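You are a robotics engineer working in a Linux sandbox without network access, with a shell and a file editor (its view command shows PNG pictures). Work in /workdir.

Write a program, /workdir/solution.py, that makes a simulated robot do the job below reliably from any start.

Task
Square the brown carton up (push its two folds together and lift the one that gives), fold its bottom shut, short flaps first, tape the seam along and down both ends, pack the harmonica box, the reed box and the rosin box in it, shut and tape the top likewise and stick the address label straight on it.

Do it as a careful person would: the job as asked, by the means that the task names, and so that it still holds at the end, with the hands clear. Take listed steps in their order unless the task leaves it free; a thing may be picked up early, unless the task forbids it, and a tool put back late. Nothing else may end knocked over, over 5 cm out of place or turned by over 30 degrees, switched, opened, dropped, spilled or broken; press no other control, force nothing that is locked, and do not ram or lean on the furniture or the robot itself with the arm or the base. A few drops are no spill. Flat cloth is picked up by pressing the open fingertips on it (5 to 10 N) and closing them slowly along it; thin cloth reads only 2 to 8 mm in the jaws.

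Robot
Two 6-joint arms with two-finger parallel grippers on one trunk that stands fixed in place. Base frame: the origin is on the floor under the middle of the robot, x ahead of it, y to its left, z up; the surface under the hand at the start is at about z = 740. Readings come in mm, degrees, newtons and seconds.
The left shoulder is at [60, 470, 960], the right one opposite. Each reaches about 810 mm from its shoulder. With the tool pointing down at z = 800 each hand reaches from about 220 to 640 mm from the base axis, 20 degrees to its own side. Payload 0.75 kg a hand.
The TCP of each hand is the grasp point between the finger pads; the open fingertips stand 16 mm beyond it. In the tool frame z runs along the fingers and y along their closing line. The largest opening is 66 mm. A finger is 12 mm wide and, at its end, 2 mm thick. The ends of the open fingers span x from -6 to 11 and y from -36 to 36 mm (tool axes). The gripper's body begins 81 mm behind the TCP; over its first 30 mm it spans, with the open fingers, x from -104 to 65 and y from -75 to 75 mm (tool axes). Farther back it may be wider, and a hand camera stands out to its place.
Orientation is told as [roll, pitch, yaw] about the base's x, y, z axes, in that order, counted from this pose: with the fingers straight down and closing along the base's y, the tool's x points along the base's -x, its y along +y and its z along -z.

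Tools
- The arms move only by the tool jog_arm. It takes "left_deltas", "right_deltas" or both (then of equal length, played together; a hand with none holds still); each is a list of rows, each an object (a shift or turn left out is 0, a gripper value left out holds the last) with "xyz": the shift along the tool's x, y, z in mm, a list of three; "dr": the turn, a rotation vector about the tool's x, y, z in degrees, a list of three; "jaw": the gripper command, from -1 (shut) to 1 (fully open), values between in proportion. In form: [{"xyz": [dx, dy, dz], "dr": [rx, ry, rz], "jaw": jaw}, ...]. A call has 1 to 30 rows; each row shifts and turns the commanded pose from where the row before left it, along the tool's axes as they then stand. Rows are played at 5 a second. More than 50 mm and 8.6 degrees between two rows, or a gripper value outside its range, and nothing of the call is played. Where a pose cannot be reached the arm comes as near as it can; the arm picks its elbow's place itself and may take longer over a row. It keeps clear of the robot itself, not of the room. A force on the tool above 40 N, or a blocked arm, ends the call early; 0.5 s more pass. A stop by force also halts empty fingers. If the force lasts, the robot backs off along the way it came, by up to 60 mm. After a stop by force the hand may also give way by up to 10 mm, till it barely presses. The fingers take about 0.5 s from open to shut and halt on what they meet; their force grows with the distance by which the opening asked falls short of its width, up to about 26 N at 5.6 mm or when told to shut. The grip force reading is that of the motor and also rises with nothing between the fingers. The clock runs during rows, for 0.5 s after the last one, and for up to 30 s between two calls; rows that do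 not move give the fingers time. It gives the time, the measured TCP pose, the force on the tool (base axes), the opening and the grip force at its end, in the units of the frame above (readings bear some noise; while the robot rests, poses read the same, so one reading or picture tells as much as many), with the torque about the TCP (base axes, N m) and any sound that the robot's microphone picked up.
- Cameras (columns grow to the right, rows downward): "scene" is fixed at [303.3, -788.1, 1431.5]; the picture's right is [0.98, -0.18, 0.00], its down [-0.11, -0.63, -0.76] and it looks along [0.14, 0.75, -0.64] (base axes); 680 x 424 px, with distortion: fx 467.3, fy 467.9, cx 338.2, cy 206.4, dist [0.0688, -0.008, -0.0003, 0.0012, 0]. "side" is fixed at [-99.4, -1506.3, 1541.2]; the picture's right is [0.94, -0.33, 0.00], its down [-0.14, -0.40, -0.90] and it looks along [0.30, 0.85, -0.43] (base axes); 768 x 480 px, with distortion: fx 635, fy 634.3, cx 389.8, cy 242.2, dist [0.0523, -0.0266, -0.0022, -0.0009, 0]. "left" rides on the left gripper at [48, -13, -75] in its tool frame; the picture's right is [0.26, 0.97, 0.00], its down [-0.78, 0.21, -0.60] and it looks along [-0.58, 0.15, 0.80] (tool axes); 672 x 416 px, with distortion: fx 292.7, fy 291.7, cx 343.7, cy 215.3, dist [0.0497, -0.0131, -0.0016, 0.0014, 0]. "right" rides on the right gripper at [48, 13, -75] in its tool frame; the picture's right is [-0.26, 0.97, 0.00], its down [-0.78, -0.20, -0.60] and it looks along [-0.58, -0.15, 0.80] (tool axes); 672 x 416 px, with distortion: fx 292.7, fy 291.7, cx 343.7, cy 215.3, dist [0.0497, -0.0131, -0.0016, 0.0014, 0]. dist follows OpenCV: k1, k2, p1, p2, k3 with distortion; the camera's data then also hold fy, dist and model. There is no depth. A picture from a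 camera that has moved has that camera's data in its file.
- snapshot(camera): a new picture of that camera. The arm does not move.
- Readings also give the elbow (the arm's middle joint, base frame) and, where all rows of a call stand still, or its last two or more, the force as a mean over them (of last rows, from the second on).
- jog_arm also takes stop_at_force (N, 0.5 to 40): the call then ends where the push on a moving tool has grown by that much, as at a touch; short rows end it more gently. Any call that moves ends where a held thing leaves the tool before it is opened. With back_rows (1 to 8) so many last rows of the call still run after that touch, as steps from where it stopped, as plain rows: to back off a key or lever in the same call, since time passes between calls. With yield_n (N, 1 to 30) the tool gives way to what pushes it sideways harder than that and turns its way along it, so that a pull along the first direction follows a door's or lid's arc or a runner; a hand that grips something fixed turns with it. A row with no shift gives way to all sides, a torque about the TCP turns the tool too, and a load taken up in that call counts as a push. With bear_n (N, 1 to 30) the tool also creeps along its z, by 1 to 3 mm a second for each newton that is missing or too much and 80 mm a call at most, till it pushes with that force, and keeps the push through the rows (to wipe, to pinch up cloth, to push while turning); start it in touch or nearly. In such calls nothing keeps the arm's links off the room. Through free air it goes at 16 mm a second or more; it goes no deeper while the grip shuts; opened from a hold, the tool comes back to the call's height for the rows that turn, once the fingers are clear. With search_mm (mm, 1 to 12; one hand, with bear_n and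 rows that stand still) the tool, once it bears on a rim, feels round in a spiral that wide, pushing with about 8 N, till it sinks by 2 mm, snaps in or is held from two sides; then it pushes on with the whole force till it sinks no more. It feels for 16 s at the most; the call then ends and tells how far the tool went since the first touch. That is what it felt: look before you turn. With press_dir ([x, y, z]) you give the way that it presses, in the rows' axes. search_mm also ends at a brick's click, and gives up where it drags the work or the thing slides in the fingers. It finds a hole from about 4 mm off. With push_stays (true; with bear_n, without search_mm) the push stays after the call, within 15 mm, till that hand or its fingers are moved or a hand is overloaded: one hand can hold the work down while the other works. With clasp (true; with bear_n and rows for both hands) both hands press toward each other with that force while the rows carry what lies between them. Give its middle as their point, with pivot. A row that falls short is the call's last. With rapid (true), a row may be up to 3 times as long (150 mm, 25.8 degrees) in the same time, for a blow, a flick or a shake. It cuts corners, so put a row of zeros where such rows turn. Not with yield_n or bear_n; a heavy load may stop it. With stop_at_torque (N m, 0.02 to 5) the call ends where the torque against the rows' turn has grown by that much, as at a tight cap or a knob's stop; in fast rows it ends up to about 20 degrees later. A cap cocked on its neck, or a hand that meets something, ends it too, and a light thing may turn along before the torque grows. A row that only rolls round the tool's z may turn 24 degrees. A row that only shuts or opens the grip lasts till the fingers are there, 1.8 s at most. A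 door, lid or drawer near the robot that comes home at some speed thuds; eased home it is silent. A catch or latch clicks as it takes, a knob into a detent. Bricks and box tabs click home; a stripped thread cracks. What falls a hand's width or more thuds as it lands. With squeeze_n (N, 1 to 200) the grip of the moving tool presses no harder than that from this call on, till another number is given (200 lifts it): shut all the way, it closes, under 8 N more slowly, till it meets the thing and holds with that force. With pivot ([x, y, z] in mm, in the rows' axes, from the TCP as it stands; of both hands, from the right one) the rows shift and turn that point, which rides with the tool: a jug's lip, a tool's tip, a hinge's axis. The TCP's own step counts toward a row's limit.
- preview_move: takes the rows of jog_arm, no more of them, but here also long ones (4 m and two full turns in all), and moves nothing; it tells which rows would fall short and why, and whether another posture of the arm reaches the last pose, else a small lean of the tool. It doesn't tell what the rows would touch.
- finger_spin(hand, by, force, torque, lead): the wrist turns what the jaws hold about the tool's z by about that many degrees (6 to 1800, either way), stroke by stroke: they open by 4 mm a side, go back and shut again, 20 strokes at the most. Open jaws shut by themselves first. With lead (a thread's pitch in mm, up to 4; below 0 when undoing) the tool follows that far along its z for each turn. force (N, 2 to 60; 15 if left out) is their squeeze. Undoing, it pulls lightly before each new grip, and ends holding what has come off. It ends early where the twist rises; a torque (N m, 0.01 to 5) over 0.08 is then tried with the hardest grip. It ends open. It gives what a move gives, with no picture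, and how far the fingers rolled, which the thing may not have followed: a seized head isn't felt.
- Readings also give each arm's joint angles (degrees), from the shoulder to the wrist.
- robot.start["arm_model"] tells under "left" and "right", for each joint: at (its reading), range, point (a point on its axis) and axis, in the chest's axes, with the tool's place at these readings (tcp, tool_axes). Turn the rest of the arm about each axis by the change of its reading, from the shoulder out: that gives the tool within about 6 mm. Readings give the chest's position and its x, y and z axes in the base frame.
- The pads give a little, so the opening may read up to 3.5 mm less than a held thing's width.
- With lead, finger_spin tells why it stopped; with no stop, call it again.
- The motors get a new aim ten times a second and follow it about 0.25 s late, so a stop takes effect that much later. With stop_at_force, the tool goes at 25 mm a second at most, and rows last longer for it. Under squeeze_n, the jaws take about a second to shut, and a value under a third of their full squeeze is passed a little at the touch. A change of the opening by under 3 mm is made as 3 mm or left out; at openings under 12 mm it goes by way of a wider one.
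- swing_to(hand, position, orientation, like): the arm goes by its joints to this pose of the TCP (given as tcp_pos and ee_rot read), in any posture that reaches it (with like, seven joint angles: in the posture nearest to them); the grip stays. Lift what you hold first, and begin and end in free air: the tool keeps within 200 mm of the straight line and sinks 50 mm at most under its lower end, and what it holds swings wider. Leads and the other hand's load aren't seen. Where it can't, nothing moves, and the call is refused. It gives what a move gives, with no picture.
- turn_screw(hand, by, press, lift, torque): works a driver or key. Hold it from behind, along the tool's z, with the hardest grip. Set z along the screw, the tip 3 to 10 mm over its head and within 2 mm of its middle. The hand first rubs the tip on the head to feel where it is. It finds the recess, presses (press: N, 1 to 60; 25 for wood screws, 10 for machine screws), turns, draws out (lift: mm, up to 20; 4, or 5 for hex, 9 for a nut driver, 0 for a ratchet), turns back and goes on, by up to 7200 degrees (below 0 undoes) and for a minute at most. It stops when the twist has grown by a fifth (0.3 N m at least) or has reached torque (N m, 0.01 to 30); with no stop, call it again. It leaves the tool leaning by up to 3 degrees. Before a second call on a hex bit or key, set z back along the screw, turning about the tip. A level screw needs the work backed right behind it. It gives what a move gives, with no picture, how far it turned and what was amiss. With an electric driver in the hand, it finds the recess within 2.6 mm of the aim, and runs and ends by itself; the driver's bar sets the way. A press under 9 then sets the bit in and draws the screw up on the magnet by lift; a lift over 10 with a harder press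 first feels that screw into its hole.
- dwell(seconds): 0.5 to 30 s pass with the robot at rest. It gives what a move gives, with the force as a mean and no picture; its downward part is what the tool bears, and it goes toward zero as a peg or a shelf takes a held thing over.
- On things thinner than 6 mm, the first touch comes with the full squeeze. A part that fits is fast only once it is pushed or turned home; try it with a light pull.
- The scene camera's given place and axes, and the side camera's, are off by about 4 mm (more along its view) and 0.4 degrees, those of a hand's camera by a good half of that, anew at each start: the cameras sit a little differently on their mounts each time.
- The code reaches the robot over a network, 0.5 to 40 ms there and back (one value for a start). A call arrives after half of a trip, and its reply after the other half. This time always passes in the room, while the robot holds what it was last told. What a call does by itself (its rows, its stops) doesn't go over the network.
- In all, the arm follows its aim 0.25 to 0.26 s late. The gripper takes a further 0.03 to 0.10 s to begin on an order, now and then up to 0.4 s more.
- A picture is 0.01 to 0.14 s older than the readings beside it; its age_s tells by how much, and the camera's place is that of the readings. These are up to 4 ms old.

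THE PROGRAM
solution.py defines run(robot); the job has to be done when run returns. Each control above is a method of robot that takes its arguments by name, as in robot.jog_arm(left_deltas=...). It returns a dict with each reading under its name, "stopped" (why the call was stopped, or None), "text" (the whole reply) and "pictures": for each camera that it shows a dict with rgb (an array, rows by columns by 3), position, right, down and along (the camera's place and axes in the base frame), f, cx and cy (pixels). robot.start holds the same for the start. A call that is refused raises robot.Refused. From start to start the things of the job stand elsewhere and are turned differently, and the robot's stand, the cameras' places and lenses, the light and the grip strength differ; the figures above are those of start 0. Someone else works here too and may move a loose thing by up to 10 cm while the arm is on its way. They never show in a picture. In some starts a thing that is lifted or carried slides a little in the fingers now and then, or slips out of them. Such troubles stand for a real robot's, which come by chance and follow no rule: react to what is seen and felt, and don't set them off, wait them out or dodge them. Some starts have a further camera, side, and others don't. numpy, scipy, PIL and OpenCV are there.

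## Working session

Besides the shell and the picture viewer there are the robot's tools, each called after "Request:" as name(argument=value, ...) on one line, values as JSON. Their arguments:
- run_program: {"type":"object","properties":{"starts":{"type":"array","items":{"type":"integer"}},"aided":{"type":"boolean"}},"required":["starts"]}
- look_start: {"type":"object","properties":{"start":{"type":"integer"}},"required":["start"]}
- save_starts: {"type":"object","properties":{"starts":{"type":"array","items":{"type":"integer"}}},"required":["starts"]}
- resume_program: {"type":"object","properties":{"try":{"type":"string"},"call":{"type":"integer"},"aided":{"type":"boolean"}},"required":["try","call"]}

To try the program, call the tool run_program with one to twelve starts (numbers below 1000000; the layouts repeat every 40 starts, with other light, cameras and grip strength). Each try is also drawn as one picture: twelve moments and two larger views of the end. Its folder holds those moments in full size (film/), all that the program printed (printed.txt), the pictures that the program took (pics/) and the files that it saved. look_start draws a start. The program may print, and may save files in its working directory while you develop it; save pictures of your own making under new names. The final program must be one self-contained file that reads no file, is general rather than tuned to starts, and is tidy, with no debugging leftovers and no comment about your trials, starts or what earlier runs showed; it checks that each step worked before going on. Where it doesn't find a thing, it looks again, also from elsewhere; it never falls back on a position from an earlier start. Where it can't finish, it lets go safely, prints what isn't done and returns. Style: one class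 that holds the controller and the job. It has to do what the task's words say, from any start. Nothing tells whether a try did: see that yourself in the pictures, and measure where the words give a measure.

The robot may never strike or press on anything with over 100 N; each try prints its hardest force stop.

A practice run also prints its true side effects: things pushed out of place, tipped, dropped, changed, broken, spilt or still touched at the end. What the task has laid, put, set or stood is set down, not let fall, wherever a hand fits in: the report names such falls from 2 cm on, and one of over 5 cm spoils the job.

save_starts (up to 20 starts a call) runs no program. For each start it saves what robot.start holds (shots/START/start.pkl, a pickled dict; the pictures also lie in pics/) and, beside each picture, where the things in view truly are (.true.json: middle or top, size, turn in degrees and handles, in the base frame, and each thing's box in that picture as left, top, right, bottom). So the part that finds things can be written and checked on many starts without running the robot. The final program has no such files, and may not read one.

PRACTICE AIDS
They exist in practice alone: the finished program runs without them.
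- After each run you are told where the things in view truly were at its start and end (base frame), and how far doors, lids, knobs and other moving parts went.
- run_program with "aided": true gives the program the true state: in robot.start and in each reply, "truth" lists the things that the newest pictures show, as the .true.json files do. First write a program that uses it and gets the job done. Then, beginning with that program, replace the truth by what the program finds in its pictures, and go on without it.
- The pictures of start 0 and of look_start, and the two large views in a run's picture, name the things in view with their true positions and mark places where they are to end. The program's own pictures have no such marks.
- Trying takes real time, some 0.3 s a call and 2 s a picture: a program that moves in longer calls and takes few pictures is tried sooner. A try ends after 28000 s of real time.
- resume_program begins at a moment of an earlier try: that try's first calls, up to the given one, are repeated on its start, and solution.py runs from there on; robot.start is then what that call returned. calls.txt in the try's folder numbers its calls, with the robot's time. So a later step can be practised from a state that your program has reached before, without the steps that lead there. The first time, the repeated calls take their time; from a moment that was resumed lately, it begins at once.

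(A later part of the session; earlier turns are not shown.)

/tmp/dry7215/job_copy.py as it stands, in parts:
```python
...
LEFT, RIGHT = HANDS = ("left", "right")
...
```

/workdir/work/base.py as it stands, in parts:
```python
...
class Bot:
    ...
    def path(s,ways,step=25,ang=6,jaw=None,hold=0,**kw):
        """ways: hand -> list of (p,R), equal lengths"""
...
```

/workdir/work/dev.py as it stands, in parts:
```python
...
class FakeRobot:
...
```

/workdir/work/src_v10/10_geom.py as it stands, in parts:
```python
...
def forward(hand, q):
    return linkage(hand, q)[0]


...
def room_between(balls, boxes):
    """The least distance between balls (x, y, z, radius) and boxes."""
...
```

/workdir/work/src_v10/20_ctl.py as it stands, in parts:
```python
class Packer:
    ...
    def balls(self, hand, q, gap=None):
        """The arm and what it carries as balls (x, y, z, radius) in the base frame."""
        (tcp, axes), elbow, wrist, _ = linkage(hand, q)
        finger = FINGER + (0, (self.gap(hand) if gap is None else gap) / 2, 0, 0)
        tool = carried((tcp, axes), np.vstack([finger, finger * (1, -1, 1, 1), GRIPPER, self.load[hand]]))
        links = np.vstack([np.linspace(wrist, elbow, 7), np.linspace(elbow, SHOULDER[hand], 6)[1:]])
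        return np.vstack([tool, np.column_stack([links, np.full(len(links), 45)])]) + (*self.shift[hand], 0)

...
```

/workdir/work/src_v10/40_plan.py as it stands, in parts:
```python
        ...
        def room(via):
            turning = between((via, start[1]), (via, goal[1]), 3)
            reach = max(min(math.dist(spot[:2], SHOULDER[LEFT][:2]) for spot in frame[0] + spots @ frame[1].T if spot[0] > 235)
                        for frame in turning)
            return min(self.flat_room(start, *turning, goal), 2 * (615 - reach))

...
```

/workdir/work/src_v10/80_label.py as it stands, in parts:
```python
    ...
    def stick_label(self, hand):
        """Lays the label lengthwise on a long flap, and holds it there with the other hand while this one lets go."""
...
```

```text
truly, at the end (base frame, mm): brown carton middle [426.0, -106.0, 792.0], turned -45.0 degrees; address label middle [391.0, -136.0, 845.0], turned -135.0 degrees; brown carton right top flap middle [420.0, -224.0, 839.0], turned to 90.7 degrees (shut 90.0, open 0.0); brown carton back top flap middle [335.0, -200.0, 843.0], turned to 90.2 degrees (shut 90.0, open 0.0); brown carton right wall middle [451.0, -254.0, 792.0], turned to 89.1 degrees (shut 90.0, open 0.0); blue tape gun middle [490.0, -610.0, 769.0], turned 31.0 degrees; brown carton back wall middle [305.0, -230.0, 792.0], turned to 90.9 degrees (shut 90.0, open 0.0); brown carton front top flap middle [395.0, -136.0, 843.0], turned to 90.3 degrees (shut 90.0, open 0.0); brown carton left top flap middle [310.0, -112.0, 839.0], turned to 90.7 degrees (shut 90.0, open 0.0)
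truly, parts that move: brown carton left bottom flap turns from 90 (shut) to 0 (open) degrees: 0 at the start, 0 to 147.3 on the way, 89.7 at the end; brown carton front bottom flap turns from 90 (shut) to 0 (open) degrees: 0 at the start, -0.8 to 90.3 on the way, 90 at the end; brown carton left wall turns from 90 (shut) to 0 (open) degrees: 2 at the start, 2 to 135 on the way, 89.1 at the end; brown carton back bottom flap turns from 90 (shut) to 0 (open) degrees: 0 at the start, -1.4 to 90.3 on the way, 90 at the end; brown carton left top flap turns from 90 (shut) to 0 (open) degrees: 0 at the start, 0 to 149.1 on the way, 90.7 at the end; brown carton back wall turns from 90 (shut) to 0 (open) degrees: 178 at the start, 45 to 178 on the way, 90.9 at the end; brown carton front top flap turns from 90 (shut) to 0 (open) degrees: 0 at the start, -1.3 to 90.3 on the way, 90.3 at the end; brown carton right bottom flap turns from 90 (shut) to 0 (open) degrees: -0 at the start, -0 to 149.2 on the way, 89.7 at the end
Couldn't put the rosin box aside: a move was stopped: stopped in row 8 (left hand): the held thing left the tool; the commanded pose is now the measured one.

start 94: the program ran to its end; ended at 1655 s after 898 calls; force stops 1, the hardest at 40 N; side effects: none; picture: runs/080_start94/film.png
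truly, at the start (base frame, mm): brown carton middle [300.0, -222.0, 742.0], turned -86.0 degrees; harmonica box middle [241.0, 19.0, 755.0], turned -108.0 degrees; brown carton inside top [256.0, -225.0, 828.0], turned -86.0 degrees; reed box middle [401.0, -13.0, 753.0], turned 57.0 degrees; rosin box middle [348.0, 146.0, 754.0], turned 59.0 degrees; address label middle [581.0, -91.0, 815.0], turned -68.0 degrees; brown carton back top flap middle [406.0, -385.0, 752.0], turned to 0.0 degrees (shut 90.0, open 0.0); brown carton right top flap middle [404.0, -420.0, 745.0], turned to -0.0 degrees (shut 90.0, open 0.0); brown carton back wall middle [312.0, -391.0, 752.0], turned to 178.0 degrees (shut 90.0, open 0.0); brown carton right wall middle [314.0, -427.0, 745.0], turned to 2.0 degrees (shut 90.0, open 0.0); blue tape gun middle [391.0, -601.0, 769.0], turned 9.0 degrees; brown carton left wall middle [298.0, -187.0, 749.0], turned to 2.0 degrees (shut 90.0, open 0.0); brown carton left top flap middle [387.0, -181.0, 749.0], turned to 0.0 degrees (shut 90.0, open 0.0); brown carton left bottom flap middle [208.0, -193.0, 749.0], turned to 0.0 degrees (shut 90.0, open 0.0); brown carton back bottom flap middle [218.0, -398.0, 752.0], turned to 0.0 degrees (shut 90.0, open 0.0); brown carton right bottom flap middle [225.0, -433.0, 745.0], turned to -0.0 degrees (shut 90.0, open 0.0)
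truly, at the end (base frame, mm): brown carton middle [437.0, 67.0, 792.0], turned -56.0 degrees; address label middle [336.0, -11.0, 845.0], turned 34.0 degrees; blue tape gun middle [391.0, -596.0, 769.0], turned 9.0 degrees
truly, parts that move: brown carton back top flap turns from 90 (shut) to 0 (open) degrees: 0 at the start, 0 to 90.3 on the way, 90.3 at the end; brown carton right top flap turns from 90 (shut) to 0 (open) degrees: -0 at the start, -0 to 149.1 on the way, 90 at the end; brown carton back wall turns from 90 (shut) to 0 (open) degrees: 178 at the start, 45 to 178 on the way, 90.2 at the end; brown carton right wall turns from 90 (shut) to 0 (open) degrees: 2 at the start, 2 to 135 on the way, 89.8 at the end; brown carton left wall turns from 90 (shut) to 0 (open) degrees: 2 at the start, 2 to 135 on the way, 89.8 at the end; brown carton left top flap turns from 90 (shut) to 0 (open) degrees: 0 at the start, 0 to 147.8 on the way, 90 at the end; brown carton left bottom flap turns from 90 (shut) to 0 (open) degrees: 0 at the start, 0 to 146.1 on the way, 89.7 at the end; brown carton back bottom flap turns from 90 (shut) to 0 (open) degrees: 0 at the start, -1.6 to 90.3 on the way, 90 at the end
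Couldn't slide the flat carton clear: a move was stopped: stopped in row 4 (right hand): the force on the tool passed its limit at 40 N (the readings are from after the stop); the commanded pose is now the measured one.

start 97: the program ran to its end; ended at 1568 s after 848 calls; force stops 0; side effects: none; picture: runs/080_start97/film.png
truly, at the start (base frame, mm): brown carton middle [442.0, -244.0, 742.0], turned -92.0 degrees; harmonica box middle [339.0, 100.0, 755.0], turned -163.0 degrees; brown carton inside top [397.0, -242.0, 828.0], turned -92.0 degrees; reed box middle [351.0, -52.0, 753.0], turned 53.0 degrees; rosin box middle [450.0, 119.0, 754.0], turned -91.0 degrees; address label middle [553.0, 40.0, 815.0], turned -84.0 degrees; brown carton front bottom flap middle [348.0, -240.0, 742.0], turned to 0.0 degrees (shut 90.0, open 0.0); brown carton left bottom flap middle [353.0, -205.0, 749.0], turned to 0.0 degrees (shut 90.0, open 0.0); brown carton left wall middle [443.0, -209.0, 749.0], turned to 2.0 degrees (shut 90.0, open 0.0); brown carton back bottom flap middle [341.0, -410.0, 752.0], turned to 0.0 degrees (shut 90.0, open 0.0); label feeder middle [579.0, 43.0, 777.0], turned -84.0 degrees; brown carton back wall middle [435.0, -414.0, 752.0], turned to 178.0 degrees (shut 90.0, open 0.0); brown carton right bottom flap middle [343.0, -445.0, 745.0], turned to -0.0 degrees (shut 90.0, open 0.0); brown carton right wall middle [433.0, -449.0, 745.0], turned to 2.0 degrees (shut 90.0, open 0.0); brown carton left top flap middle [533.0, -213.0, 749.0], turned to 0.0 degrees (shut 90.0, open 0.0); brown carton front top flap middle [535.0, -248.0, 742.0], turned to 0.0 degrees (shut 90.0, open 0.0)
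truly, at the end (base frame, mm): brown carton middle [472.0, -101.0, 792.0], turned -44.0 degrees; address label middle [387.0, -188.0, 845.0], turned -133.0 degrees; brown carton back top flap middle [381.0, -195.0, 843.0], turned to 90.3 degrees (shut 90.0, open 0.0); brown carton right top flap middle [469.0, -218.0, 838.0], turned to 91.3 degrees (shut 90.0, open 0.0); brown carton back wall middle [351.0, -226.0, 792.0], turned to 89.6 degrees (shut 90.0, open 0.0); blue tape gun middle [446.0, -654.0, 769.0], turned 6.0 degrees; brown carton right wall middle [500.0, -248.0, 792.0], turned to 90.4 degrees (shut 90.0, open 0.0); brown carton front top flap middle [442.0, -133.0, 843.0], turned to 90.2 degrees (shut 90.0, open 0.0); brown carton left top flap middle [354.0, -110.0, 839.0], turned to 90.0 degrees (shut 90.0, open 0.0)
truly, parts that move: brown carton front bottom flap turns from 90 (shut) to 0 (open) degrees: 0 at the start, 0 to 90.3 on the way, 90 at the end; brown carton left bottom flap turns from 90 (shut) to 0 (open) degrees: 0 at the start, 0 to 150.3 on the way, 89.7 at the end; brown carton left wall turns from 90 (shut) to 0 (open) degrees: 2 at the start, 2 to 135 on the way, 90.4 at the end; brown carton back bottom flap turns from 90 (shut) to 0 (open) degrees: 0 at the start, -1.2 to 90.3 on the way, 90 at the end; brown carton back wall turns from 90 (shut) to 0 (open) degrees: 178 at the start, 45 to 178 on the way, 89.6 at the end; brown carton right bottom flap turns from 90 (shut) to 0 (open) degrees: -0 at the start, -0 to 147.4 on the way, 89.7 at the end; brown carton right wall turns from 90 (shut) to 0 (open) degrees: 2 at the start, 2 to 135 on the way, 90.4 at the end; brown carton left top flap turns from 90 (shut) to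 0 (open) degrees: 0 at the start, 0 to 135.7 on the way, 90 at the end
Couldn't pack the harmonica box: the harmonica box isn't in the left hand.

start 99: the program ran to its end; ended at 1568 s after 823 calls; force stops 0; side effects: none; picture: runs/080_start99/film.png
truly, at the start (base frame, mm): harmonica box middle [518.0, 321.0, 755.0], turned -6.0 degrees; brown carton inside top [348.0, -182.0, 828.0], turned -60.0 degrees; reed box middle [389.0, 234.0, 753.0], turned 76.0 degrees; rosin box middle [447.0, 55.0, 754.0], turned -171.0 degrees; address label middle [564.0, 144.0, 815.0], turned -83.0 degrees; label feeder middle [589.0, 148.0, 777.0], turned -83.0 degrees; brown carton left bottom flap middle [291.0, -175.0, 749.0], turned to 0.0 degrees (shut 90.0, open 0.0); brown carton left wall middle [368.0, -129.0, 749.0], turned to 2.0 degrees (shut 90.0, open 0.0); brown carton front bottom flap middle [305.0, -207.0, 742.0], turned to 0.0 degrees (shut 90.0, open 0.0); brown carton left top flap middle [446.0, -84.0, 749.0], turned to 0.0 degrees (shut 90.0, open 0.0); brown carton front top flap middle [467.0, -112.0, 742.0], turned to 0.0 degrees (shut 90.0, open 0.0); brown carton back bottom flap middle [391.0, -354.0, 752.0], turned to 0.0 degrees (shut 90.0, open 0.0); brown carton back wall middle [472.0, -306.0, 752.0], turned to 178.0 degrees (shut 90.0, open 0.0); brown carton right bottom flap middle [412.0, -382.0, 745.0], turned to -0.0 degrees (shut 90.0, open 0.0); brown carton back top flap middle [553.0, -259.0, 752.0], turned to 0.0 degrees (shut 90.0, open 0.0); brown carton right wall middle [490.0, -337.0, 745.0], turned to 2.0 degrees (shut 90.0, open 0.0)
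truly, at the end (base frame, mm): brown carton middle [437.0, -69.0, 792.0], turned -42.0 degrees; address label middle [404.0, -103.0, 845.0], turned -131.0 degrees; blue tape gun middle [463.0, -526.0, 769.0], turned 7.0 degrees; brown carton right top flap middle [439.0, -189.0, 839.0], turned to 90.0 degrees (shut 90.0, open 0.0); brown carton back top flap middle [354.0, -170.0, 843.0], turned to 90.1 degrees (shut 90.0, open 0.0); brown carton back wall middle [325.0, -202.0, 792.0], turned to 91.7 degrees (shut 90.0, open 0.0); brown carton right wall middle [472.0, -217.0, 792.0], turned to 88.3 degrees (shut 90.0, open 0.0); brown carton front top flap middle [408.0, -102.0, 843.0], turned to 90.3 degrees (shut 90.0, open 0.0)
truly, parts that move: brown carton left bottom flap turns from 90 (shut) to 0 (open) degrees: 0 at the start, 0 to 145.3 on the way, 89.7 at the end; brown carton left wall turns from 90 (shut) to 0 (open) degrees: 2 at the start, 2 to 135 on the way, 88.3 at the end; brown carton front bottom flap turns from 90 (shut) to 0 (open) degrees: 0 at the start, -0.8 to 90.3 on the way, 90 at the end; brown carton left top flap turns from 90 (shut) to 0 (open) degrees: 0 at the start, 0 to 149 on the way, 90 at the end; brown carton front top flap turns from 90 (shut) to 0 (open) degrees: 0 at the start, -1.1 to 90.3 on the way, 90.3 at the end; brown carton back bottom flap turns from 90 (shut) to 0 (open) degrees: 0 at the start, -1.6 to 90.3 on the way, 90 at the end; brown carton back wall turns from 90 (shut) to 0 (open) degrees: 178 at the start, 45 to 178 on the way, 91.7 at the end; brown carton right bottom flap turns from 90 (shut) to 0 (open) degrees: -0 at the start, -0 to 150.2 on the way, 89.7 at the end
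Couldn't put the reed box aside: the reed box has moved.

start 100: the program ran to its end; ended at 1784 s after 948 calls; force stops 0; side effects: none; picture: runs/080_start100/film.png
truly, at the start (base frame, mm): brown carton middle [394.0, -150.0, 742.0], turned -72.0 degrees; harmonica box middle [299.0, 81.0, 755.0], turned -7.0 degrees; brown carton inside top [352.0, -163.0, 828.0], turned -72.0 degrees; reed box middle [608.0, -93.0, 753.0], turned 114.0 degrees; rosin box middle [458.0, 267.0, 754.0], turned 168.0 degrees; address label middle [458.0, 72.0, 815.0], turned -76.0 degrees; brown carton left wall middle [384.0, -117.0, 749.0], turned to 2.0 degrees (shut 90.0, open 0.0); brown carton left bottom flap middle [298.0, -144.0, 749.0], turned to 0.0 degrees (shut 90.0, open 0.0); brown carton front bottom flap middle [305.0, -178.0, 742.0], turned to 0.0 degrees (shut 90.0, open 0.0); brown carton left top flap middle [470.0, -89.0, 749.0], turned to 0.0 degrees (shut 90.0, open 0.0); brown carton front top flap middle [484.0, -122.0, 742.0], turned to 0.0 degrees (shut 90.0, open 0.0); brown carton back wall middle [446.0, -312.0, 752.0], turned to 178.0 degrees (shut 90.0, open 0.0); brown carton back bottom flap middle [356.0, -340.0, 752.0], turned to 0.0 degrees (shut 90.0, open 0.0); label feeder middle [483.0, 79.0, 777.0], turned -76.0 degrees; brown carton right wall middle [456.0, -346.0, 745.0], turned to 2.0 degrees (shut 90.0, open 0.0); brown carton back top flap middle [535.0, -284.0, 752.0], turned to 0.0 degrees (shut 90.0, open 0.0)
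truly, at the end (base frame, mm): brown carton middle [445.0, -77.0, 792.0], turned -43.0 degrees; address label middle [409.0, -110.0, 845.0], turned -132.0 degrees; blue tape gun middle [510.0, -548.0, 769.0], turned 30.0 degrees; brown carton right top flap middle [444.0, -194.0, 839.0], turned to 90.8 degrees (shut 90.0, open 0.0); brown carton back top flap middle [357.0, -173.0, 843.0], turned to 90.2 degrees (shut 90.0, open 0.0); brown carton back wall middle [328.0, -204.0, 792.0], turned to 90.3 degrees (shut 90.0, open 0.0); brown carton right wall middle [476.0, -224.0, 792.0], turned to 89.7 degrees (shut 90.0, open 0.0); brown carton front top flap middle [416.0, -108.0, 843.0], turned to 90.3 degrees (shut 90.0, open 0.0)
truly, parts that move: brown carton left wall turns from 90 (shut) to 0 (open) degrees: 2 at the start, 2 to 135 on the way, 89.7 at the end; brown carton left bottom flap turns from 90 (shut) to 0 (open) degrees: 0 at the start, 0 to 146 on the way, 89.7 at the end; brown carton front bottom flap turns from 90 (shut) to 0 (open) degrees: 0 at the start, 0 to 90.3 on the way, 90 at the end; brown carton left top flap turns from 90 (shut) to 0 (open) degrees: 0 at the start, 0 to 148.4 on the way, 90.9 at the end; brown carton front top flap turns from 90 (shut) to 0 (open) degrees: 0 at the start, -1.1 to 90.4 on the way, 90.3 at the end; brown carton back wall turns from 90 (shut) to 0 (open) degrees: 178 at the start, 45 to 178 on the way, 90.3 at the end; brown carton back bottom flap turns from 90 (shut) to 0 (open) degrees: 0 at the start, -1.4 to 90.3 on the way, 90 at the end; brown carton right wall turns from 90 (shut) to 0 (open) degrees: 2 at the start, 2 to 135 on the way, 89.7 at the end
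Couldn't pack the reed box: the reed box doesn't come within reach.
Couldn't pack the harmonica box: a move was stopped: stopped in row 5 (left hand): the held thing left the tool; the commanded pose is now the measured one.
Couldn't pack the harmonica box: the harmonica box isn't in the left hand.

start 101: the program ran to its end; ended at 1895 s after 1047 calls; force stops 0; side effects: none; picture: runs/080_start101/film.png
truly, at the start (base frame, mm): brown carton middle [336.0, -215.0, 742.0], turned -77.0 degrees; harmonica box middle [221.0, 56.0, 755.0], turned -92.0 degrees; brown carton inside top [293.0, -225.0, 828.0], turned -77.0 degrees; reed box middle [308.0, 21.0, 753.0], turned -102.0 degrees; rosin box middle [284.0, 197.0, 754.0], turned 144.0 degrees; address label middle [541.0, -42.0, 815.0], turned -87.0 degrees; brown carton back top flap middle [466.0, -359.0, 752.0], turned to 0.0 degrees (shut 90.0, open 0.0); brown carton back wall middle [375.0, -381.0, 752.0], turned to 178.0 degrees (shut 90.0, open 0.0); brown carton right top flap middle [471.0, -394.0, 745.0], turned to -0.0 degrees (shut 90.0, open 0.0); brown carton front top flap middle [428.0, -194.0, 742.0], turned to 0.0 degrees (shut 90.0, open 0.0); brown carton right wall middle [383.0, -415.0, 745.0], turned to 2.0 degrees (shut 90.0, open 0.0); brown carton left top flap middle [416.0, -160.0, 749.0], turned to 0.0 degrees (shut 90.0, open 0.0); brown carton left wall middle [328.0, -181.0, 749.0], turned to 2.0 degrees (shut 90.0, open 0.0); brown carton back bottom flap middle [284.0, -402.0, 752.0], turned to 0.0 degrees (shut 90.0, open 0.0); brown carton right bottom flap middle [296.0, -435.0, 745.0], turned to -0.0 degrees (shut 90.0, open 0.0);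 brown carton front bottom flap middle [245.0, -237.0, 742.0], turned to 0.0 degrees (shut 90.0, open 0.0)
truly, at the end (base frame, mm): brown carton middle [427.0, -171.0, 792.0], turned -43.0 degrees; address label middle [391.0, -206.0, 845.0], turned -133.0 degrees; brown carton back top flap middle [339.0, -268.0, 843.0], turned to 90.2 degrees (shut 90.0, open 0.0); brown carton right top flap middle [426.0, -289.0, 839.0], turned to 90.0 degrees (shut 90.0, open 0.0); brown carton back wall middle [310.0, -300.0, 792.0], turned to 90.5 degrees (shut 90.0, open 0.0); brown carton right wall middle [458.0, -318.0, 792.0], turned to 89.5 degrees (shut 90.0, open 0.0); blue tape gun middle [424.0, -604.0, 769.0], turned 8.0 degrees; brown carton front top flap middle [398.0, -203.0, 843.0], turned to 90.3 degrees (shut 90.0, open 0.0); brown carton left top flap middle [311.0, -182.0, 839.0], turned to 90.0 degrees (shut 90.0, open 0.0); brown carton left wall middle [279.0, -153.0, 792.0], turned to 89.5 degrees (shut 90.0, open 0.0); brown carton front bottom flap middle [398.0, -203.0, 742.0], turned to 90.0 degrees (shut 90.0, open 0.0)
truly, parts that move: brown carton back top flap turns from 90 (shut) to 0 (open) degrees: 0 at the start, -0.7 to 90.3 on the way, 90.2 at the end; brown carton back wall turns from 90 (shut) to 0 (open) degrees: 178 at the start, 45 to 178 on the way, 90.5 at the end; brown carton right top flap turns from 90 (shut) to 0 (open) degrees: -0 at the start, -0 to 135.7 on the way, 90 at the end; brown carton front top flap turns from 90 (shut) to 0 (open) degrees: 0 at the start, -2 to 90.3 on the way, 90.3 at the end; brown carton right wall turns from 90 (shut) to 0 (open) degrees: 2 at the start, 2 to 135 on the way, 89.5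 at the end; brown carton left top flap turns from 90 (shut) to 0 (open) degrees: 0 at the start, 0 to 146.9 on the way, 90 at the end; brown carton left wall turns from 90 (shut) to 0 (open) degrees: 2 at the start, 2 to 135 on the way, 89.5 at the end; brown carton back bottom flap turns from 90 (shut) to 0 (open) degrees: 0 at the start, -1.3 to 90.3 on the way, 90 at the end
Couldn't put the rosin box aside: a move was stopped: stopped in row 6 (left hand): the held thing left the tool; the commanded pose is now the measured one.
Couldn't tape the bottom: a move was stopped: stopped in row 10 (right hand): the held thing left the tool; the commanded pose is now the measured one.
Couldn't tape the bottom: a move was stopped: stopped in row 24 (right hand): the held thing left the tool; the commanded pose is now the measured one.
```

```bash
cd /workdir; work/sec 080 116 "label" 200 | head -40; cat work/src/80_label.py
```

```text
== s25 #747 t=1429 00:09 take the label
 case64/4 label (538,112,-6) err [-6.1 1.5 0.5] a0.95 tilt 0 
 case65/3 label (538,112,-6) err [-8.5 1.2 0.1] a0.94 tilt 0 BAD
at label #765 L p[471 122 822] e[-1 -1 0] F[-4 5 2] g22.1 R p[ 342 -471 1095] e[-2 -2 2] F[4 1 1] g65.8 | [448, -79, 792] -43 90 btf=90 ftf=90 ltf=90 lw=90 rtf=92 rw=90
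peeled #769 L p[448 125 918] e[ 0 1 -4] F[ 4 -5 -4] g0 R p[ 341 -471 1095] e[-2 -2 1] F[2 1 1] g65.8 | [448, -79, 792] -43 90 btf=90 ftf=90 ltf=90 lw=90 rtf=92 rw=90 ('addre', [504, 116, 883], -96, 38
== s26 #769 t=1463 00:09 lay the label on
 swing refused it found no way there; nothing moved
 case66 in_hand label shift [ 2. -3.6 1.2] turn [ 1.6 0.9 -3.2] fit [ 400. -110. 933.3] tilt 42.5 pitch 42.4 truth {'centre': [404, -111, 932], 'yaw': -137, 'tilt': 42}
 pinch [-48.1 0.8 3.6 -90. ]
 case67/2 carton NOT FOUND
over #790 L p[365 -67 949] e[1 2 0] F[-2 9 1] g0 R p[ 409 -256 1091] e[ 0 1 -1] F[-5 -1 -3] g65.8 | None None None bbf=90 btf=90 fbf=90 lbf=89 ltf=90 lw=90 rbf=89 rw=90 ('addre', [405, -105, 908], -13
pressed #796 L p[363 -68 860] e[-1 1 -1] F[0 1 2] g0 R p[ 423 -139 851] e[0 0 0] F[-1 -1 1] g0 | [582, -40, 864] 102 90 bbf=90 btf=90 fbf=90 lbf=89 ltf=90 lw=90 rbf=89 rw=90
let go #802 L p[312 -23 938] e[ 1 0 -3] F[ 3 -6 -3] g10.1 R p[ 426 -135 909] e[-2 1 -4] F[ 0 -1 -4] g0 | [582, -40, 864] 102 90 bbf=90 btf=90 fbf=90 lbf=89 ltf=90 lw=90 rbf=89 rw=90
== s27 #802 t=1513 00:10 press the label down
 case68/4 label on top NOT FOUND
 case69/8 label on top NOT FOUND
 case70/12 label on top NOT FOUND
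 TROUBLE the label on top isn't found

    # ---- The label

    def label_sides(self, hand):
        """The long flaps on which the other hand can hold the label down when this one lays it there."""
        top = self.things["carton"].frame
        return [(side,) for side in (1, -1) if any(self.rate(OTHER[hand], pinning(label_place(top, hand, side), *hold), ("carton",))[0] > 5
                                                   for hold in PINNING_HOLDS)]

    def can_lay(self, hand, pinch):
        top = self.things["carton"].frame
        return self.best_score(hand, lambda side: laying(label_place(top, hand, side), pinch), self.label_sides(hand), ignore=("carton",)) > 3

    def label_holds(self, *azimuths):
        """A hand, and the ways in which it can pinch the label at one of azimuths, peel it off and lay it on the carton."""
        label = self.things["label"].frame
        for azimuth, hand in itertools.product(azimuths, HANDS):
            holds = [(pinch, tilt) for roll in (90, -90) for pinch in [(-46, 0, azimuth, roll)] for tilt in (65, 55)
                     if self.best_score(hand, lambda: peeling(label, pinch, tilt), ignore=("label",), gap=22) > 1 and self.can_lay(hand, pinch)]
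            if holds:
                return hand, holds
        return None

    def shift_carton(self, wish, turns=(0,)):
        """Unless wish() holds, drags the shut carton to the nearest place at which it does, if there is such a place."""
        carton = self.things["carton"]

        def serves(frame):
            self.register("carton", moved(carton, frame))
            holds = wish()
            self.register("carton", carton)
            return holds

        shifts = sorted(itertools.product(range(-60, 121, 20), range(-160, 261, 20)), key=lambda by: math.hypot(*by))
        for about, by in itertools.product(turns, () if wish() else shifts):
            goal = placed(shifted(carton.frame, (*by, 0)), level(0, 0, 0, about))
            rim = np.vstack([carried(frame, rim_of(LENGTH, BREADTH, (-50,))) for frame in between(carton.frame, goal, 5)[1:]])
            toward = unit(self.things["label"].frame[0] - goal[0])
            if (rim[:, 0].min() > max(self.edge - 45, 190) and room_between(rim, self.obstacles("carton", "table")) > 6
                    and all(serves(shifted(goal, off * toward)) for off in (8, -4))):
                if about:
                    return self.drag("carton", goal, TURNING_SPOTS, HANDS)
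                if self.drag_alone("carton", goal, [UP]):
                    return

    def take_label(self):
        """Pinches the end of the label that overhangs the feeder, and peels it off."""
        label = self.locate("label").frame
        self.shift_carton(lambda: self.label_holds(0), (0, -40))
        hand, holds = self.label_holds(0, -15, 15, -30, 30) or (LEFT, [])
        self.clear_for(hand)
        self.grip({hand: 22})
        poses, (pinch, _) = self.ready_one(hand, lambda *hold: peeling(label, *hold), holds, ignore=("label",))
        self.confirm("label", hand)
        self.go(hand, poses[1], step=8)
        self.settle({hand: poses[1]})
        self.nudge(hand, poses[2][0] - poses[1][0], step=6)
        self.show("at label", (hand,))
        self.grip({hand: 0}, squeeze_n=200)
        self.go(hand, *poses[3:], step=6)
        self.holds[hand], self.grasp[hand] = "label", on_label(ORIGIN, pinch, 102)  # it droops from the fingers
        self.show("peeled", (hand, "scene"))

    def stick_label(self, hand):
        """Lays the label lengthwise on a long flap, and holds it there with the other hand while this one lets go."""
        pinch, helper = pinch_of(self.grasp[hand]), OTHER[hand]
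        if self.cramped:
            self.shift_carton(lambda: self.can_lay(hand, pinch))
        top = self.things["carton"].frame
        self.nudge(hand, (top[0][2] + 130 - self.goal(hand)[0][2]) * UP)
        _, (side,) = self.ready_one(hand, lambda side: laying(label_place(top, hand, side), pinch), self.label_sides(hand), ignore=("carton",))
        azimuth = yaw_of(label_place(top, helper, side))
        self.look(helper, self.pose(hand)[0] + 60 * self.pose(hand)[1][:, 2],
                  itertools.product((azimuth, azimuth + 45 * SIDE[hand]), (35, 48), (300, 380)))
        pinch = pinch_of(self.in_hand(hand, (6, 6, 8, 4, 10, 10)))
        self.note("pinch", vec(*pinch))
        place = label_place(self.confirm("carton"), hand, side)
        poses = laying(place, pinch)
        self.go(hand, poses[1])
        self.settle({hand: poses[1]})
        self.show("over", ("left", "scene", "right"))
        self.nudge(hand, poses[2][0] - poses[1][0], step=5)
        self.holds[hand] = None
        self.done.add("lay the label on")
        self.grip({helper: 0})
        (above, on), _ = self.ready_one(helper, lambda *hold: pinning(place, *hold), PINNING_HOLDS, ignore=("carton",))
        self.go(helper, on, pressing(helper, on, -6 * UP), step=6)
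        self.show("pressed", ("left", "scene"))
        self.grip({hand: 10})
        self.go(hand, *poses[3:5], step=4)
        self.go(hand, poses[5])
        self.go(helper, above)
        self.show("let go", ("left", "scene"))

    def press_label(self):
        """Finds the label on the carton, and dabs it down from its middle outward with the nearer hand's open fingers."""
        top = self.things["carton"].frame
        label = self.locate("label on top", *[thing(label_shape, "white", placed(top, level(0, y, 3, 0))) for y in (LABEL_PLACE, -LABEL_PLACE)]).frame
        del self.room["label on top"]
        self.note("LABEL", seen_from(top, label)[0], yaw_of(seen_from(top, label)))
        hand = LEFT if label[0][1] > 0 else RIGHT

        def dab(hold, x, height=0, force=0):
            return pressing(hand, placed(label, tip_at((x, 0, height), lean(*hold))), -force * UP)

        self.clear_for(hand)
        self.grip({hand: 44})
        _, hold = self.ready_one(hand, lambda *hold: [dab(hold, 0, 50), dab(hold, -50), dab(hold, 50)],
                                 itertools.product((0, 180), (0, 15, 30), (0, 180)), ignore=("carton",))
        for gap, xs in ((44, (0, -17, -34, -50, 17, 34, 50)), (6, (42, 8, -25, -46))):
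            self.grip({hand: gap})
            for x in xs:
                self.go(hand, dab(hold, x, 14), step=12)
                self.go(hand, dab(hold, x), dab(hold, x, force=5), dab(hold, x), dab(hold, x, 14), step=6)
        self.go(hand, dab(hold, x, 60))
        self.show("dabbed", ("left", "scene"))
```

View /workdir/runs/080_start116/film.png

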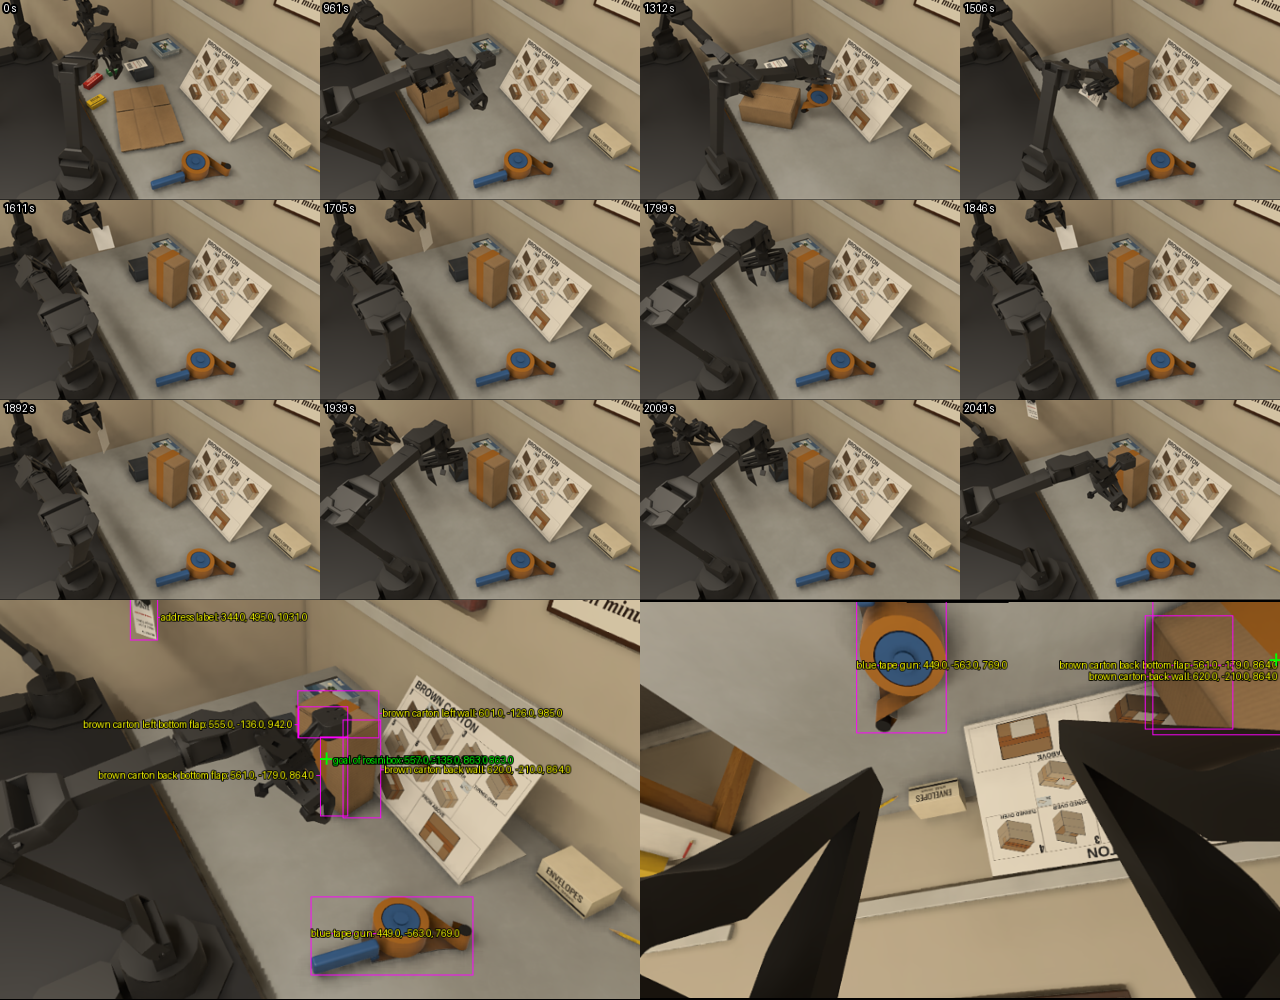

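```bash
cd /workdir; awk '$1>=768 && $1<=790' runs/080_start116/calls.txt | cut -c1-200; grep -n "s26 #769" -A 12 runs/080_start116/log.txt | cut -c1-250; ls runs/080_start116 | grep -v "case\|^s[0-9]"; sed -n '/^def legs/,/^def [a-z_]*(/p;/^def strides/,/^$/p' work/src/10_geom.py; grep -c "swing refused" runs/0{74,78,80}_*/log.txt | grep -v ":0"
```

```text
768 1463.3 s snapshot
769 1463.3 s snapshot
770 1464.6 s jog_arm
771 1471.4 s jog_arm
772 1472.5 s jog_arm
773 1477.3 s jog_arm
774 1478.7 s swing_to
775 1484.2 s jog_arm
776 1488.6 s jog_arm
777 1488.7 s snapshot
778 1488.7 s snapshot
779 1488.8 s snapshot
780 1488.8 s snapshot
781 1488.9 s snapshot
782 1489.1 s snapshot
783 1489.1 s snapshot
784 1492.3 s jog_arm
785 1493.2 s jog_arm
786 1494.1 s jog_arm
787 1494.1 s snapshot
788 1494.2 s snapshot
789 1494.2 s snapshot
790 1498.3 s jog_arm
323:== s26 #769 t=1463 00:09 lay the label on
324-   chosen ('left', (1,)) score 15
325-   swing refused it found no way there; nothing moved
326-   chosen ('right', (92.18107627630886, 48, 300, 0)) score 31
327-    case66 in_hand label shift [ 2.  -3.6  1.2] turn [ 1.6  0.9 -3.2] fit [ 400.  -110.   933.3] tilt 42.5 pitch 42.4 truth {'centre': [404.0, -111.0, 932.0], 'yaw': -137.0, 'tilt': 42}
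328-   pinch [-48.1   0.8   3.6 -90. ]
329-    case67/2 carton NOT FOUND
330-over #790 L p[365 -67 949] e[1 2 0] F[-2  9  1] g0.0 R p[ 409 -256 1091] e[ 0  1 -1] F[-5 -1 -3] g65.8
331-     carton None None None bbf=90 btf=90 fbf=90 lbf=89 ltf=90 lw=90 rbf=89 rw=90 ('addre', [405.0, -105.0, 908.0], -133.0, 43)
332-   chosen ('right', (135, 35, 0)) score 33
333-pressed #796 L p[363 -68 860] e[-1  1 -1] F[0 1 2] g0.0 R p[ 423 -139  851] e[0 0 0] F[-1 -1  1] g0.0
334-     carton [582.0, -40.0, 864.0] 102.0 90 bbf=90 btf=90 fbf=90 lbf=89 ltf=90 lw=90 rbf=89 rw=90
335-let go #802 L p[312 -23 938] e[ 1  0 -3] F[ 3 -6 -3] g10.1 R p[ 426 -135  909] e[-2  1 -4] F[ 0 -1 -4] g0.0
__pycache__
calls.txt
film
film.png
job_copy.py
log.txt
pics
printed.txt
solution.py
def legs(a, b):
    """The way between two sets of joint angles, split so that the forearm doesn't roll while the wrist is straight."""
    if a[4] * b[4] >= 0:
        return [(a, b)]
    straight = a + (b - a) * a[4] / (a[4] - b[4])
    first, last = (straight + (end - straight) * min(1, 12 / abs(end[4])) * (1, 1, 1, 0, 1, 1) for end in (a, b))
    return [(a, first), (first, last), (last, b)]


def strides(hand, a, b):
def strides(hand, a, b):
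    """Joint angles from a to b in steps that fit a row."""
    tcps = np.array([forward(hand, q)[0] for q in np.linspace(a, b, 5)])
    d = np.abs(b - a)
    n = math.ceil(max(4 * np.linalg.norm(np.diff(tcps, axis=0), axis=1).max() / 35,
                      (d[0] + abs((b - a)[1:3].sum()) + d[3:].sum()) / 8, d.max() / 7, 1))
    return list(np.linspace(a, b, n + 1)[1:])

runs/078_start24/log.txt:1
runs/080_start116/log.txt:1
runs/080_start117/log.txt:2
```

```bash
cd /workdir/work; sed -n '/^class Dry/,/^def resumed/p' dev.py | head -32; cat > t116.py <<'E'
import sys; sys.path.insert(0,'/workdir/work')
from dev import *
class D(Dry):
    refuse=1
    def swing(s,hand,target):
        print('swing',hand,s.aimed[hand].round(),'->',target.round(),'tcp',forward(hand,s.aimed[hand])[0].round(),forward(hand,target)[0].round())
        if s.refuse: s.refuse-=1; print(' refused'); return False
        return super().swing(hand,target)
    def play_joints(s,paths,**k):
        for h,p in paths.items():
            print('play',h,len(p),[q.round().astype(int).tolist() for q in (p[0],p[len(p)//2],p[-1])],'min|q4| %.0f'%min(abs(q[4]) for q in p),'carton %.0f'%min(room_between(s.balls(h,q),s.room['carton']) for q in p),'zmin %.0f'%min(forward(h,q)[0][2] for q in p))
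        super().play_joints(paths,**k)
b=D(FakeRobot(36),'/workdir/runs/080_start116/s26.pkl'); b.notes=[]
try: b.stick_label(LEFT)
except Exception as e: print(e)
E
python3 t116.py 2>&1 | head -14
```

```text
class Dry(Dev):
    def call(s,name,**k):
        for h in HANDS:
            rows=k.get(h+'_deltas') or [{}]
            if 'jaw' in rows[-1]: s.last[h+'_finger_gap']=(rows[-1]['jaw']+1)*33
            q=s.aimed[h]-s.offset[h]; p,R=forward(h,q); s.last[h+'_joint angles']=np.insert(q,2,0); s.last[h+'_tcp_pos']=p
            s.last[h+'_ee_rot']=Rotation.from_matrix(R@DOWN.T).as_euler('xyz',degrees=True)
        s.last['clock']+=k.get('seconds',.5)+.2*max(len(k.get(h+'_deltas',[])) for h in HANDS); s.n+=1
        s.heard+=['rip']*2
        return {'stopped':None}
    def swing(s,hand,target): s.aimed[hand]=target; return Packer.swing(s,hand,target)
    def note(s,*a):
        s.notes.append(' '.join(str(x) for x in a))
        if a[0]=='TROUBLE' and not NOISE: raise Exception(a[1])
    def stage(s,name): s.notes.append('== '+name); s.at=name
    def show(s,*a,**k): pass
    def roller(s,*a): pass
    def snap(s,c): return SimpleNamespace(camera='scene',told=(vec(0,0,2000),DOWN),distortion=[0]*5,focal=vec(1,1),centre=vec(1,1),likeness={c:np.ones((4,4),np.float32) for c in HUES},balanced=np.ones((4,4,3),np.float32))
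    def survey(s): pass
    def check_grip(s,*a): pass
    def check_hold(s,*a): pass
    def brownness(s,view,balls): return np.full(len(balls),.7 if len(s.notes)%1==0 and s.flip() else .4)
    def flip(s): s.fl=not getattr(s,'fl',False); return s.fl
    def in_hand(s,hand,spread):
        if NOISE and s.holds[hand]=='gun':
            g=s.grasp[hand]; return g[0],ry(-s.rng.uniform(0,10))@g[1]
        return s.grasp[hand]
    def locate(s,*a,**k):
        s.shake=NOISE; r=Dev.locate(s,*a,**k); s.shake=0; return r
    def is_packed(s,name):
        top=s.things['carton'].frame; s.clear_for(LEFT); s.look(LEFT, top[0] - 75 * UP, itertools.product((yaw_of(top), yaw_of(top) + 180), (0, 8), (350, 400))); s.room.pop(name,None); return True
    def touch_table(s,*a): pass
play left 3 [[58, 21, 111, -94, 46, -146], [58, 19, 110, -91, 46, -149], [58, 17, 109, -89, 46, -153]] min|q4| 46 carton 114 zmin 936
play left 32 [[58, 17, 109, -84, 45, -151], [60, 19, 104, -19, 28, -113], [62, 22, 99, 43, 12, -78]] min|q4| 12 carton 41 zmin 887
swing left [ 62.  22.  99.  43.  12. -78.] -> [ 66.  25.  93.  43. -12. -25.] tcp [301. -53. 935.] [ 347.  -97. 1002.]
 refused
play left 21 [[59, 19, 100, 43, 12, -78], [30, -5, 108, 43, 12, -78], [0, -30, 115, 43, 12, -78]] min|q4| 12 carton 98 zmin 954
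swing left [  0. -30. 115.  43.  12. -78.] -> [  0. -30. 115.  43. -12. -25.] tcp [ 458.  442. 1263.] [ 453.  498. 1323.]
play left 25 [[3, -28, 114, 46, -12, -24], [35, -1, 102, 75, -17, -14], [67, 27, 90, 105, -22, -4]] min|q4| 12 carton 106 zmin 968
play right 19 [[1, -28, 113, 1, 71, -4], [11, -12, 97, 11, 79, -45], [22, 4, 81, 20, 87, -85]] min|q4| 71 carton 226 zmin 1091
play left 1 [[67, 28, 91, 98, -21, 5], [67, 28, 91, 98, -21, 5], [67, 28, 91, 98, -21, 5]] min|q4| 21 carton 87 zmin 948
play left 18 [[67, 29, 91, 96, -21, 7], [67, 33, 93, 79, -21, 24], [67, 38, 93, 67, -23, 37]] min|q4| 21 carton 5 zmin 860
play right 13 [[22, 6, 82, 22, 84, -85], [26, 14, 89, 31, 68, -85], [30, 22, 96, 40, 52, -84]] min|q4| 52 carton 53 zmin 914
play right 12 [[30, 22, 96, 40, 51, -85], [30, 26, 98, 43, 47, -90], [30, 28, 99, 44, 46, -91]] min|q4| 46 carton -8 zmin 853
play left 11 [[67, 39, 93, 66, -23, 39], [68, 36, 99, 62, -25, 44], [69, 34, 103, 59, -27, 48]] min|q4| 23 carton -4 zmin 856
play left 5 [[70, 31, 105, 62, -26, 44], [70, 25, 107, 70, -25, 36], [71, 20, 108, 80, -25, 26]] min|q4| 25 carton 14 zmin 872
```

```bash
cd /workdir; sed -n '/def take(/,/def set_down/p' work/src/58_pack.py; grep -n "^GUN\b\|^GUN =" -A 3 work/src/*.py; grep -n "def lattice" -A 4 work/src/*.py; grep -B6 -A3 "swing refused" runs/080_start117/log.txt | cut -c1-170; grep -h "in_hand label" runs/0{74,78,80}_*/log.txt | cut -c12-150
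```

```text
    def take(self, hand, name, width, grasp, balls, weight=0):
        """Checks that a hand holds a thing, which is these balls in its own frame, and from now on counts it as its load."""
        self.check_grip(hand, name, width)
        inside = seen_from(grasp, ORIGIN)
        self.holds[hand], self.grasp[hand], self.load[hand] = name, grasp, carried(inside, balls)
        self.burden[hand] = weight, inside[0]
        del self.room[name]

    def set_down(self, hand, route, opening):
work/src/00_head.py:39:GUN = np.array([(x, -16.5, 0, 19) for x in (-140, -110, -80)] + [(38, 9.5, 0, 58), (100, -30, 0, 32), (141.5, -49.5, 0, 27)])
work/src/00_head.py-40-GUN_BOXES = (((-84, -16.5, -7), (138, 24, 44)), ((38, 9.5, 0), (104, 104, 54)), ((118, -28, 0), (72, 68, 58)))
work/src/00_head.py-41-FEEDER_BOXES = (((27, 0, -38), (122, 122, 76)), ((-44, 0, 0), (28, 78, 4)))  # in the label's frame
work/src/00_head.py-42-# Colours, after division by the table's: the direction and the length of (red - green, green - blue).
work/src/10_geom.py:223:def lattice(xs, ys, zs, radius=4):
work/src/10_geom.py-224-    return np.array([(*p, radius) for p in itertools.product(xs, ys, zs)], float)
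work/src/10_geom.py-225-
work/src/10_geom.py-226-
work/src/10_geom.py-227-def rim_of(length, breadth, heights):
at label #691 L p[514  86 821] e[-1 -1  0] F[-5  5  3] g22.4 R p[ 346 -470 1093] e[-1 -1  0] F[3 2 1] g66.0
     carton [442.0, -78.0, 792.0] -43.0 90 bbf=90 btf=90 ftf=90 ltf=92 lw=88 rtf=91 rw=88
peeled #695 L p[492  94 918] e[-1  1 -4] F[ 5 -4 -5] g0.0 R p[ 346 -470 1092] e[-1 -1  0] F[2 1 1] g66.0
     carton [442.0, -78.0, 792.0] -43.0 90 bbf=90 btf=90 ftf=90 ltf=92 lw=88 rtf=91 rw=88 ('addre', [537.0, 72.0, 883.0], -111.0, 39)
== s22 #695 t=1353 00:07 lay the label on
   chosen ('left', (1,)) score 14
   swing refused it found no way there; nothing moved
   swing refused it found no way there; nothing moved
   chosen ('right', (92.45259887804528, 48, 300, 0)) score 31
    case56 in_hand label shift [ 0.3 -0.4  0.2] turn [ 0.6 -0.4  0.9] fit [ 400.7 -106.8  933.5] tilt 41.2 pitch 41.2 truth {'centre': [399.0, -109.0, 932.0], 'yaw': -133
   pinch [-46.3   1.2  -0.8 -90. ]
in_hand label shift [-1.5 -4.6 -2.2] turn [ 0.4  3.7 -1.7] fit [ 374.3 -100.7  931.5] tilt 34.5 pitch 34.5 truth {'centre': [374.0, -96.0, 
in_hand label shift [-0.8 -1.1 -4.5] turn [ 0.8  3.9 -3.2] fit [ 383.1 -146.1  937.7] tilt 33.7 pitch 33.7 truth {'centre': [385.0, -146.0,
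in_hand label shift [  0.5   3.6 -10.3] turn [1.7 9.8 0.5] fit [ 406.8 -139.9  928.9] tilt 39.9 pitch 39.8 truth {'centre': [404.0, -141.0,
in_hand label shift [ -2.    3.7 -10.1] turn [ 2.2  9.  -1.4] fit [405.1 -98.6 933. ] tilt 38.8 pitch 38.7 truth {'centre': [405.0, -98.0, 
in_hand label shift [ -2.    0.8 -10. ] turn [-0.3  9.9 -0.4] fit [ 400.  -105.2  926.2] tilt 40.4 pitch 40.4 truth {'centre': [400.0, -106
in_hand label shift [-0.7 -0.3 -5.5] turn [-4.1  3.8 -3. ] fit [ 403.1 -103.9  937.2] tilt 33.8 pitch 33.3 truth {'centre': [407.0, -103.0,
in_hand label shift [-1.9  0.2 -6.4] turn [-2.5  4.4 -1.7] fit [ 400.5 -104.5  936.7] tilt 34.4 pitch 34.3 truth {'centre': [397.0, -105.0,
in_hand label shift [  1.1   2.5 -10.3] turn [ 1.6  9.6 -1.2] fit [ 404.7 -105.4  934.3] tilt 39.1 pitch 39.1 truth {'centre': [404.0, -109
in_hand label shift [ 2.9 -0.1  0.5] turn [-1.4 -1.4 -0.5] fit [ 401.4 -125.9  933.4] tilt 40.2 pitch 40.2 truth {'centre': [400.0, -126.0,
in_hand label shift [3.6 1.4 3.1] turn [ 0.2 -1.4  0.3] fit [ 387.  -143.7  925.9] tilt 41.1 pitch 41.1 truth {'centre': [384.0, -145.0, 92
in_hand label shift [2.8 2.5 2.4] turn [ 0.7 -0.3  1.1] fit [ 403.4 -105.5  930.5] tilt 41.8 pitch 41.7 truth {'centre': [404.0, -106.0, 92
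in_hand label shift [-0.4 -0.2  0.9] turn [ 0.6  0.6 -0. ] fit [ 401.8 -106.6  934.2] tilt 42.3 pitch 42.3 truth {'centre': [398.0, -107.0,
in_hand label shift [ 1.1 -2.7  0.2] turn [-0.2 -1.5 -0.9] fit [ 393.8 -104.3  935. ] tilt 40.1 pitch 40.1 truth {'centre': [393.0, -110.0,
in_hand label shift [-2.   0.7  1.4] turn [-0.1  0.8  0.8] fit [ 400.  -102.4  936.2] tilt 42.4 pitch 42.4 truth {'centre': [395.0, -104.0,
in_hand label shift [0.5 0.6 1.2] turn [0.5 0.1 1.1] fit [ 399.7 -106.9  934.3] tilt 41.6 pitch 41.6 truth {'centre': [399.0, -107.0, 933.0
in_hand label shift [-2.3  1.6 -0.9] turn [ 1.1 -1.9 -0. ] fit [ 401.2 -106.2  926.5] tilt 40.7 pitch 40.7 truth {'centre': [397.0, -103.0,
in_hand label shift [-0.8  2.7 -0.1] turn [ 0.3 -2.  -0.5] fit [ 401.5 -101.7  934.6] tilt 39.9 pitch 39.9 truth {'centre': [399.0, -105.0,
in_hand label shift [-0.6  3.5 -0.2] turn [ 2.  -0.3  0.7] fit [ 373.9 -184.4  932.7] tilt 41.6 pitch 41.5 truth {'centre': [371.0, -188.0,
in_hand label shift [-0.6  2.6 -0.7] turn [ 0.7 -2.2 -0.1] fit [404.5 -98.9 925.6] tilt 40.2 pitch 40.2 truth {'centre': [403.0, -99.0, 926
in_hand label shift [-2.6  2.6  0.4] turn [ 0.7 -1.4  0.3] fit [ 383.6 -193.6  928.1] tilt 41.1 pitch 41.1 truth {'centre': [386.0, -194.0,
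in_hand label shift [-2.3  1.1 -0.3] turn [ 1.9 -1.2 -0.8] fit [ 406.6 -103.2  939.3] tilt 40.5 pitch 40.5 truth {'centre': [402.0, -104.0,
in_hand label shift [ 2.  -3.6  1.2] turn [ 1.6  0.9 -3.2] fit [ 400.  -110.   933.3] tilt 42.5 pitch 42.4 truth {'centre': [404.0, -111.0,
in_hand label shift [ 0.3 -0.4  0.2] turn [ 0.6 -0.4  0.9] fit [ 400.7 -106.8  933.5] tilt 41.2 pitch 41.2 truth {'centre': [399.0, -109.0,
in_hand label shift [-1.6  3.4 -0.7] turn [ 0.6 -1.8  0.2] fit [ 405.  -119.4  926.2] tilt 40.9 pitch 40.9 truth {'centre': [403.0, -120.0,
in_hand label shift [ 2.  -3.4  0.9] turn [1.5 0.8 0.8] fit [ 398.5 -102.4  927.5] tilt 43.1 pitch 43.0 truth {'centre': [399.0, -102.0, 92
in_hand label shift [3.7 8.  1.9] turn [ 1.1 -2.2 -1.6] fit [ 391.8 -114.3  923.6] tilt 40.5 pitch 40.5 truth {'centre': [390.0, -117.0, 92
in_hand label shift [1.8 3.2 0.9] turn [ 0.7 -0.1  0.6] fit [ 387.3 -126.9  922.3] tilt 42.5 pitch 42.4 truth {'centre': [386.0, -126.0, 92
in_hand label shift [ 4.4 -0.5  1.1] turn [ 0.2 -1.4  0.6] fit [338.1 -10.  935.5] tilt 40.2 pitch 40.1 truth {'centre': [340.0, -11.0, 934
in_hand label shift [ 0.5  2.5 -1.2] turn [ 0.2 -1.4  0.3] fit [ 370.  -184.2  934.7] tilt 40.4 pitch 40.4 truth {'centre': [373.0, -185.0,
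in_hand label shift [-4.   0.4 -0. ] turn [ 1.7 -0.5  0.8] fit [396.5 -97.7 933.8] tilt 41.3 pitch 41.3 truth {'centre': [395.0, -96.0, 932
```

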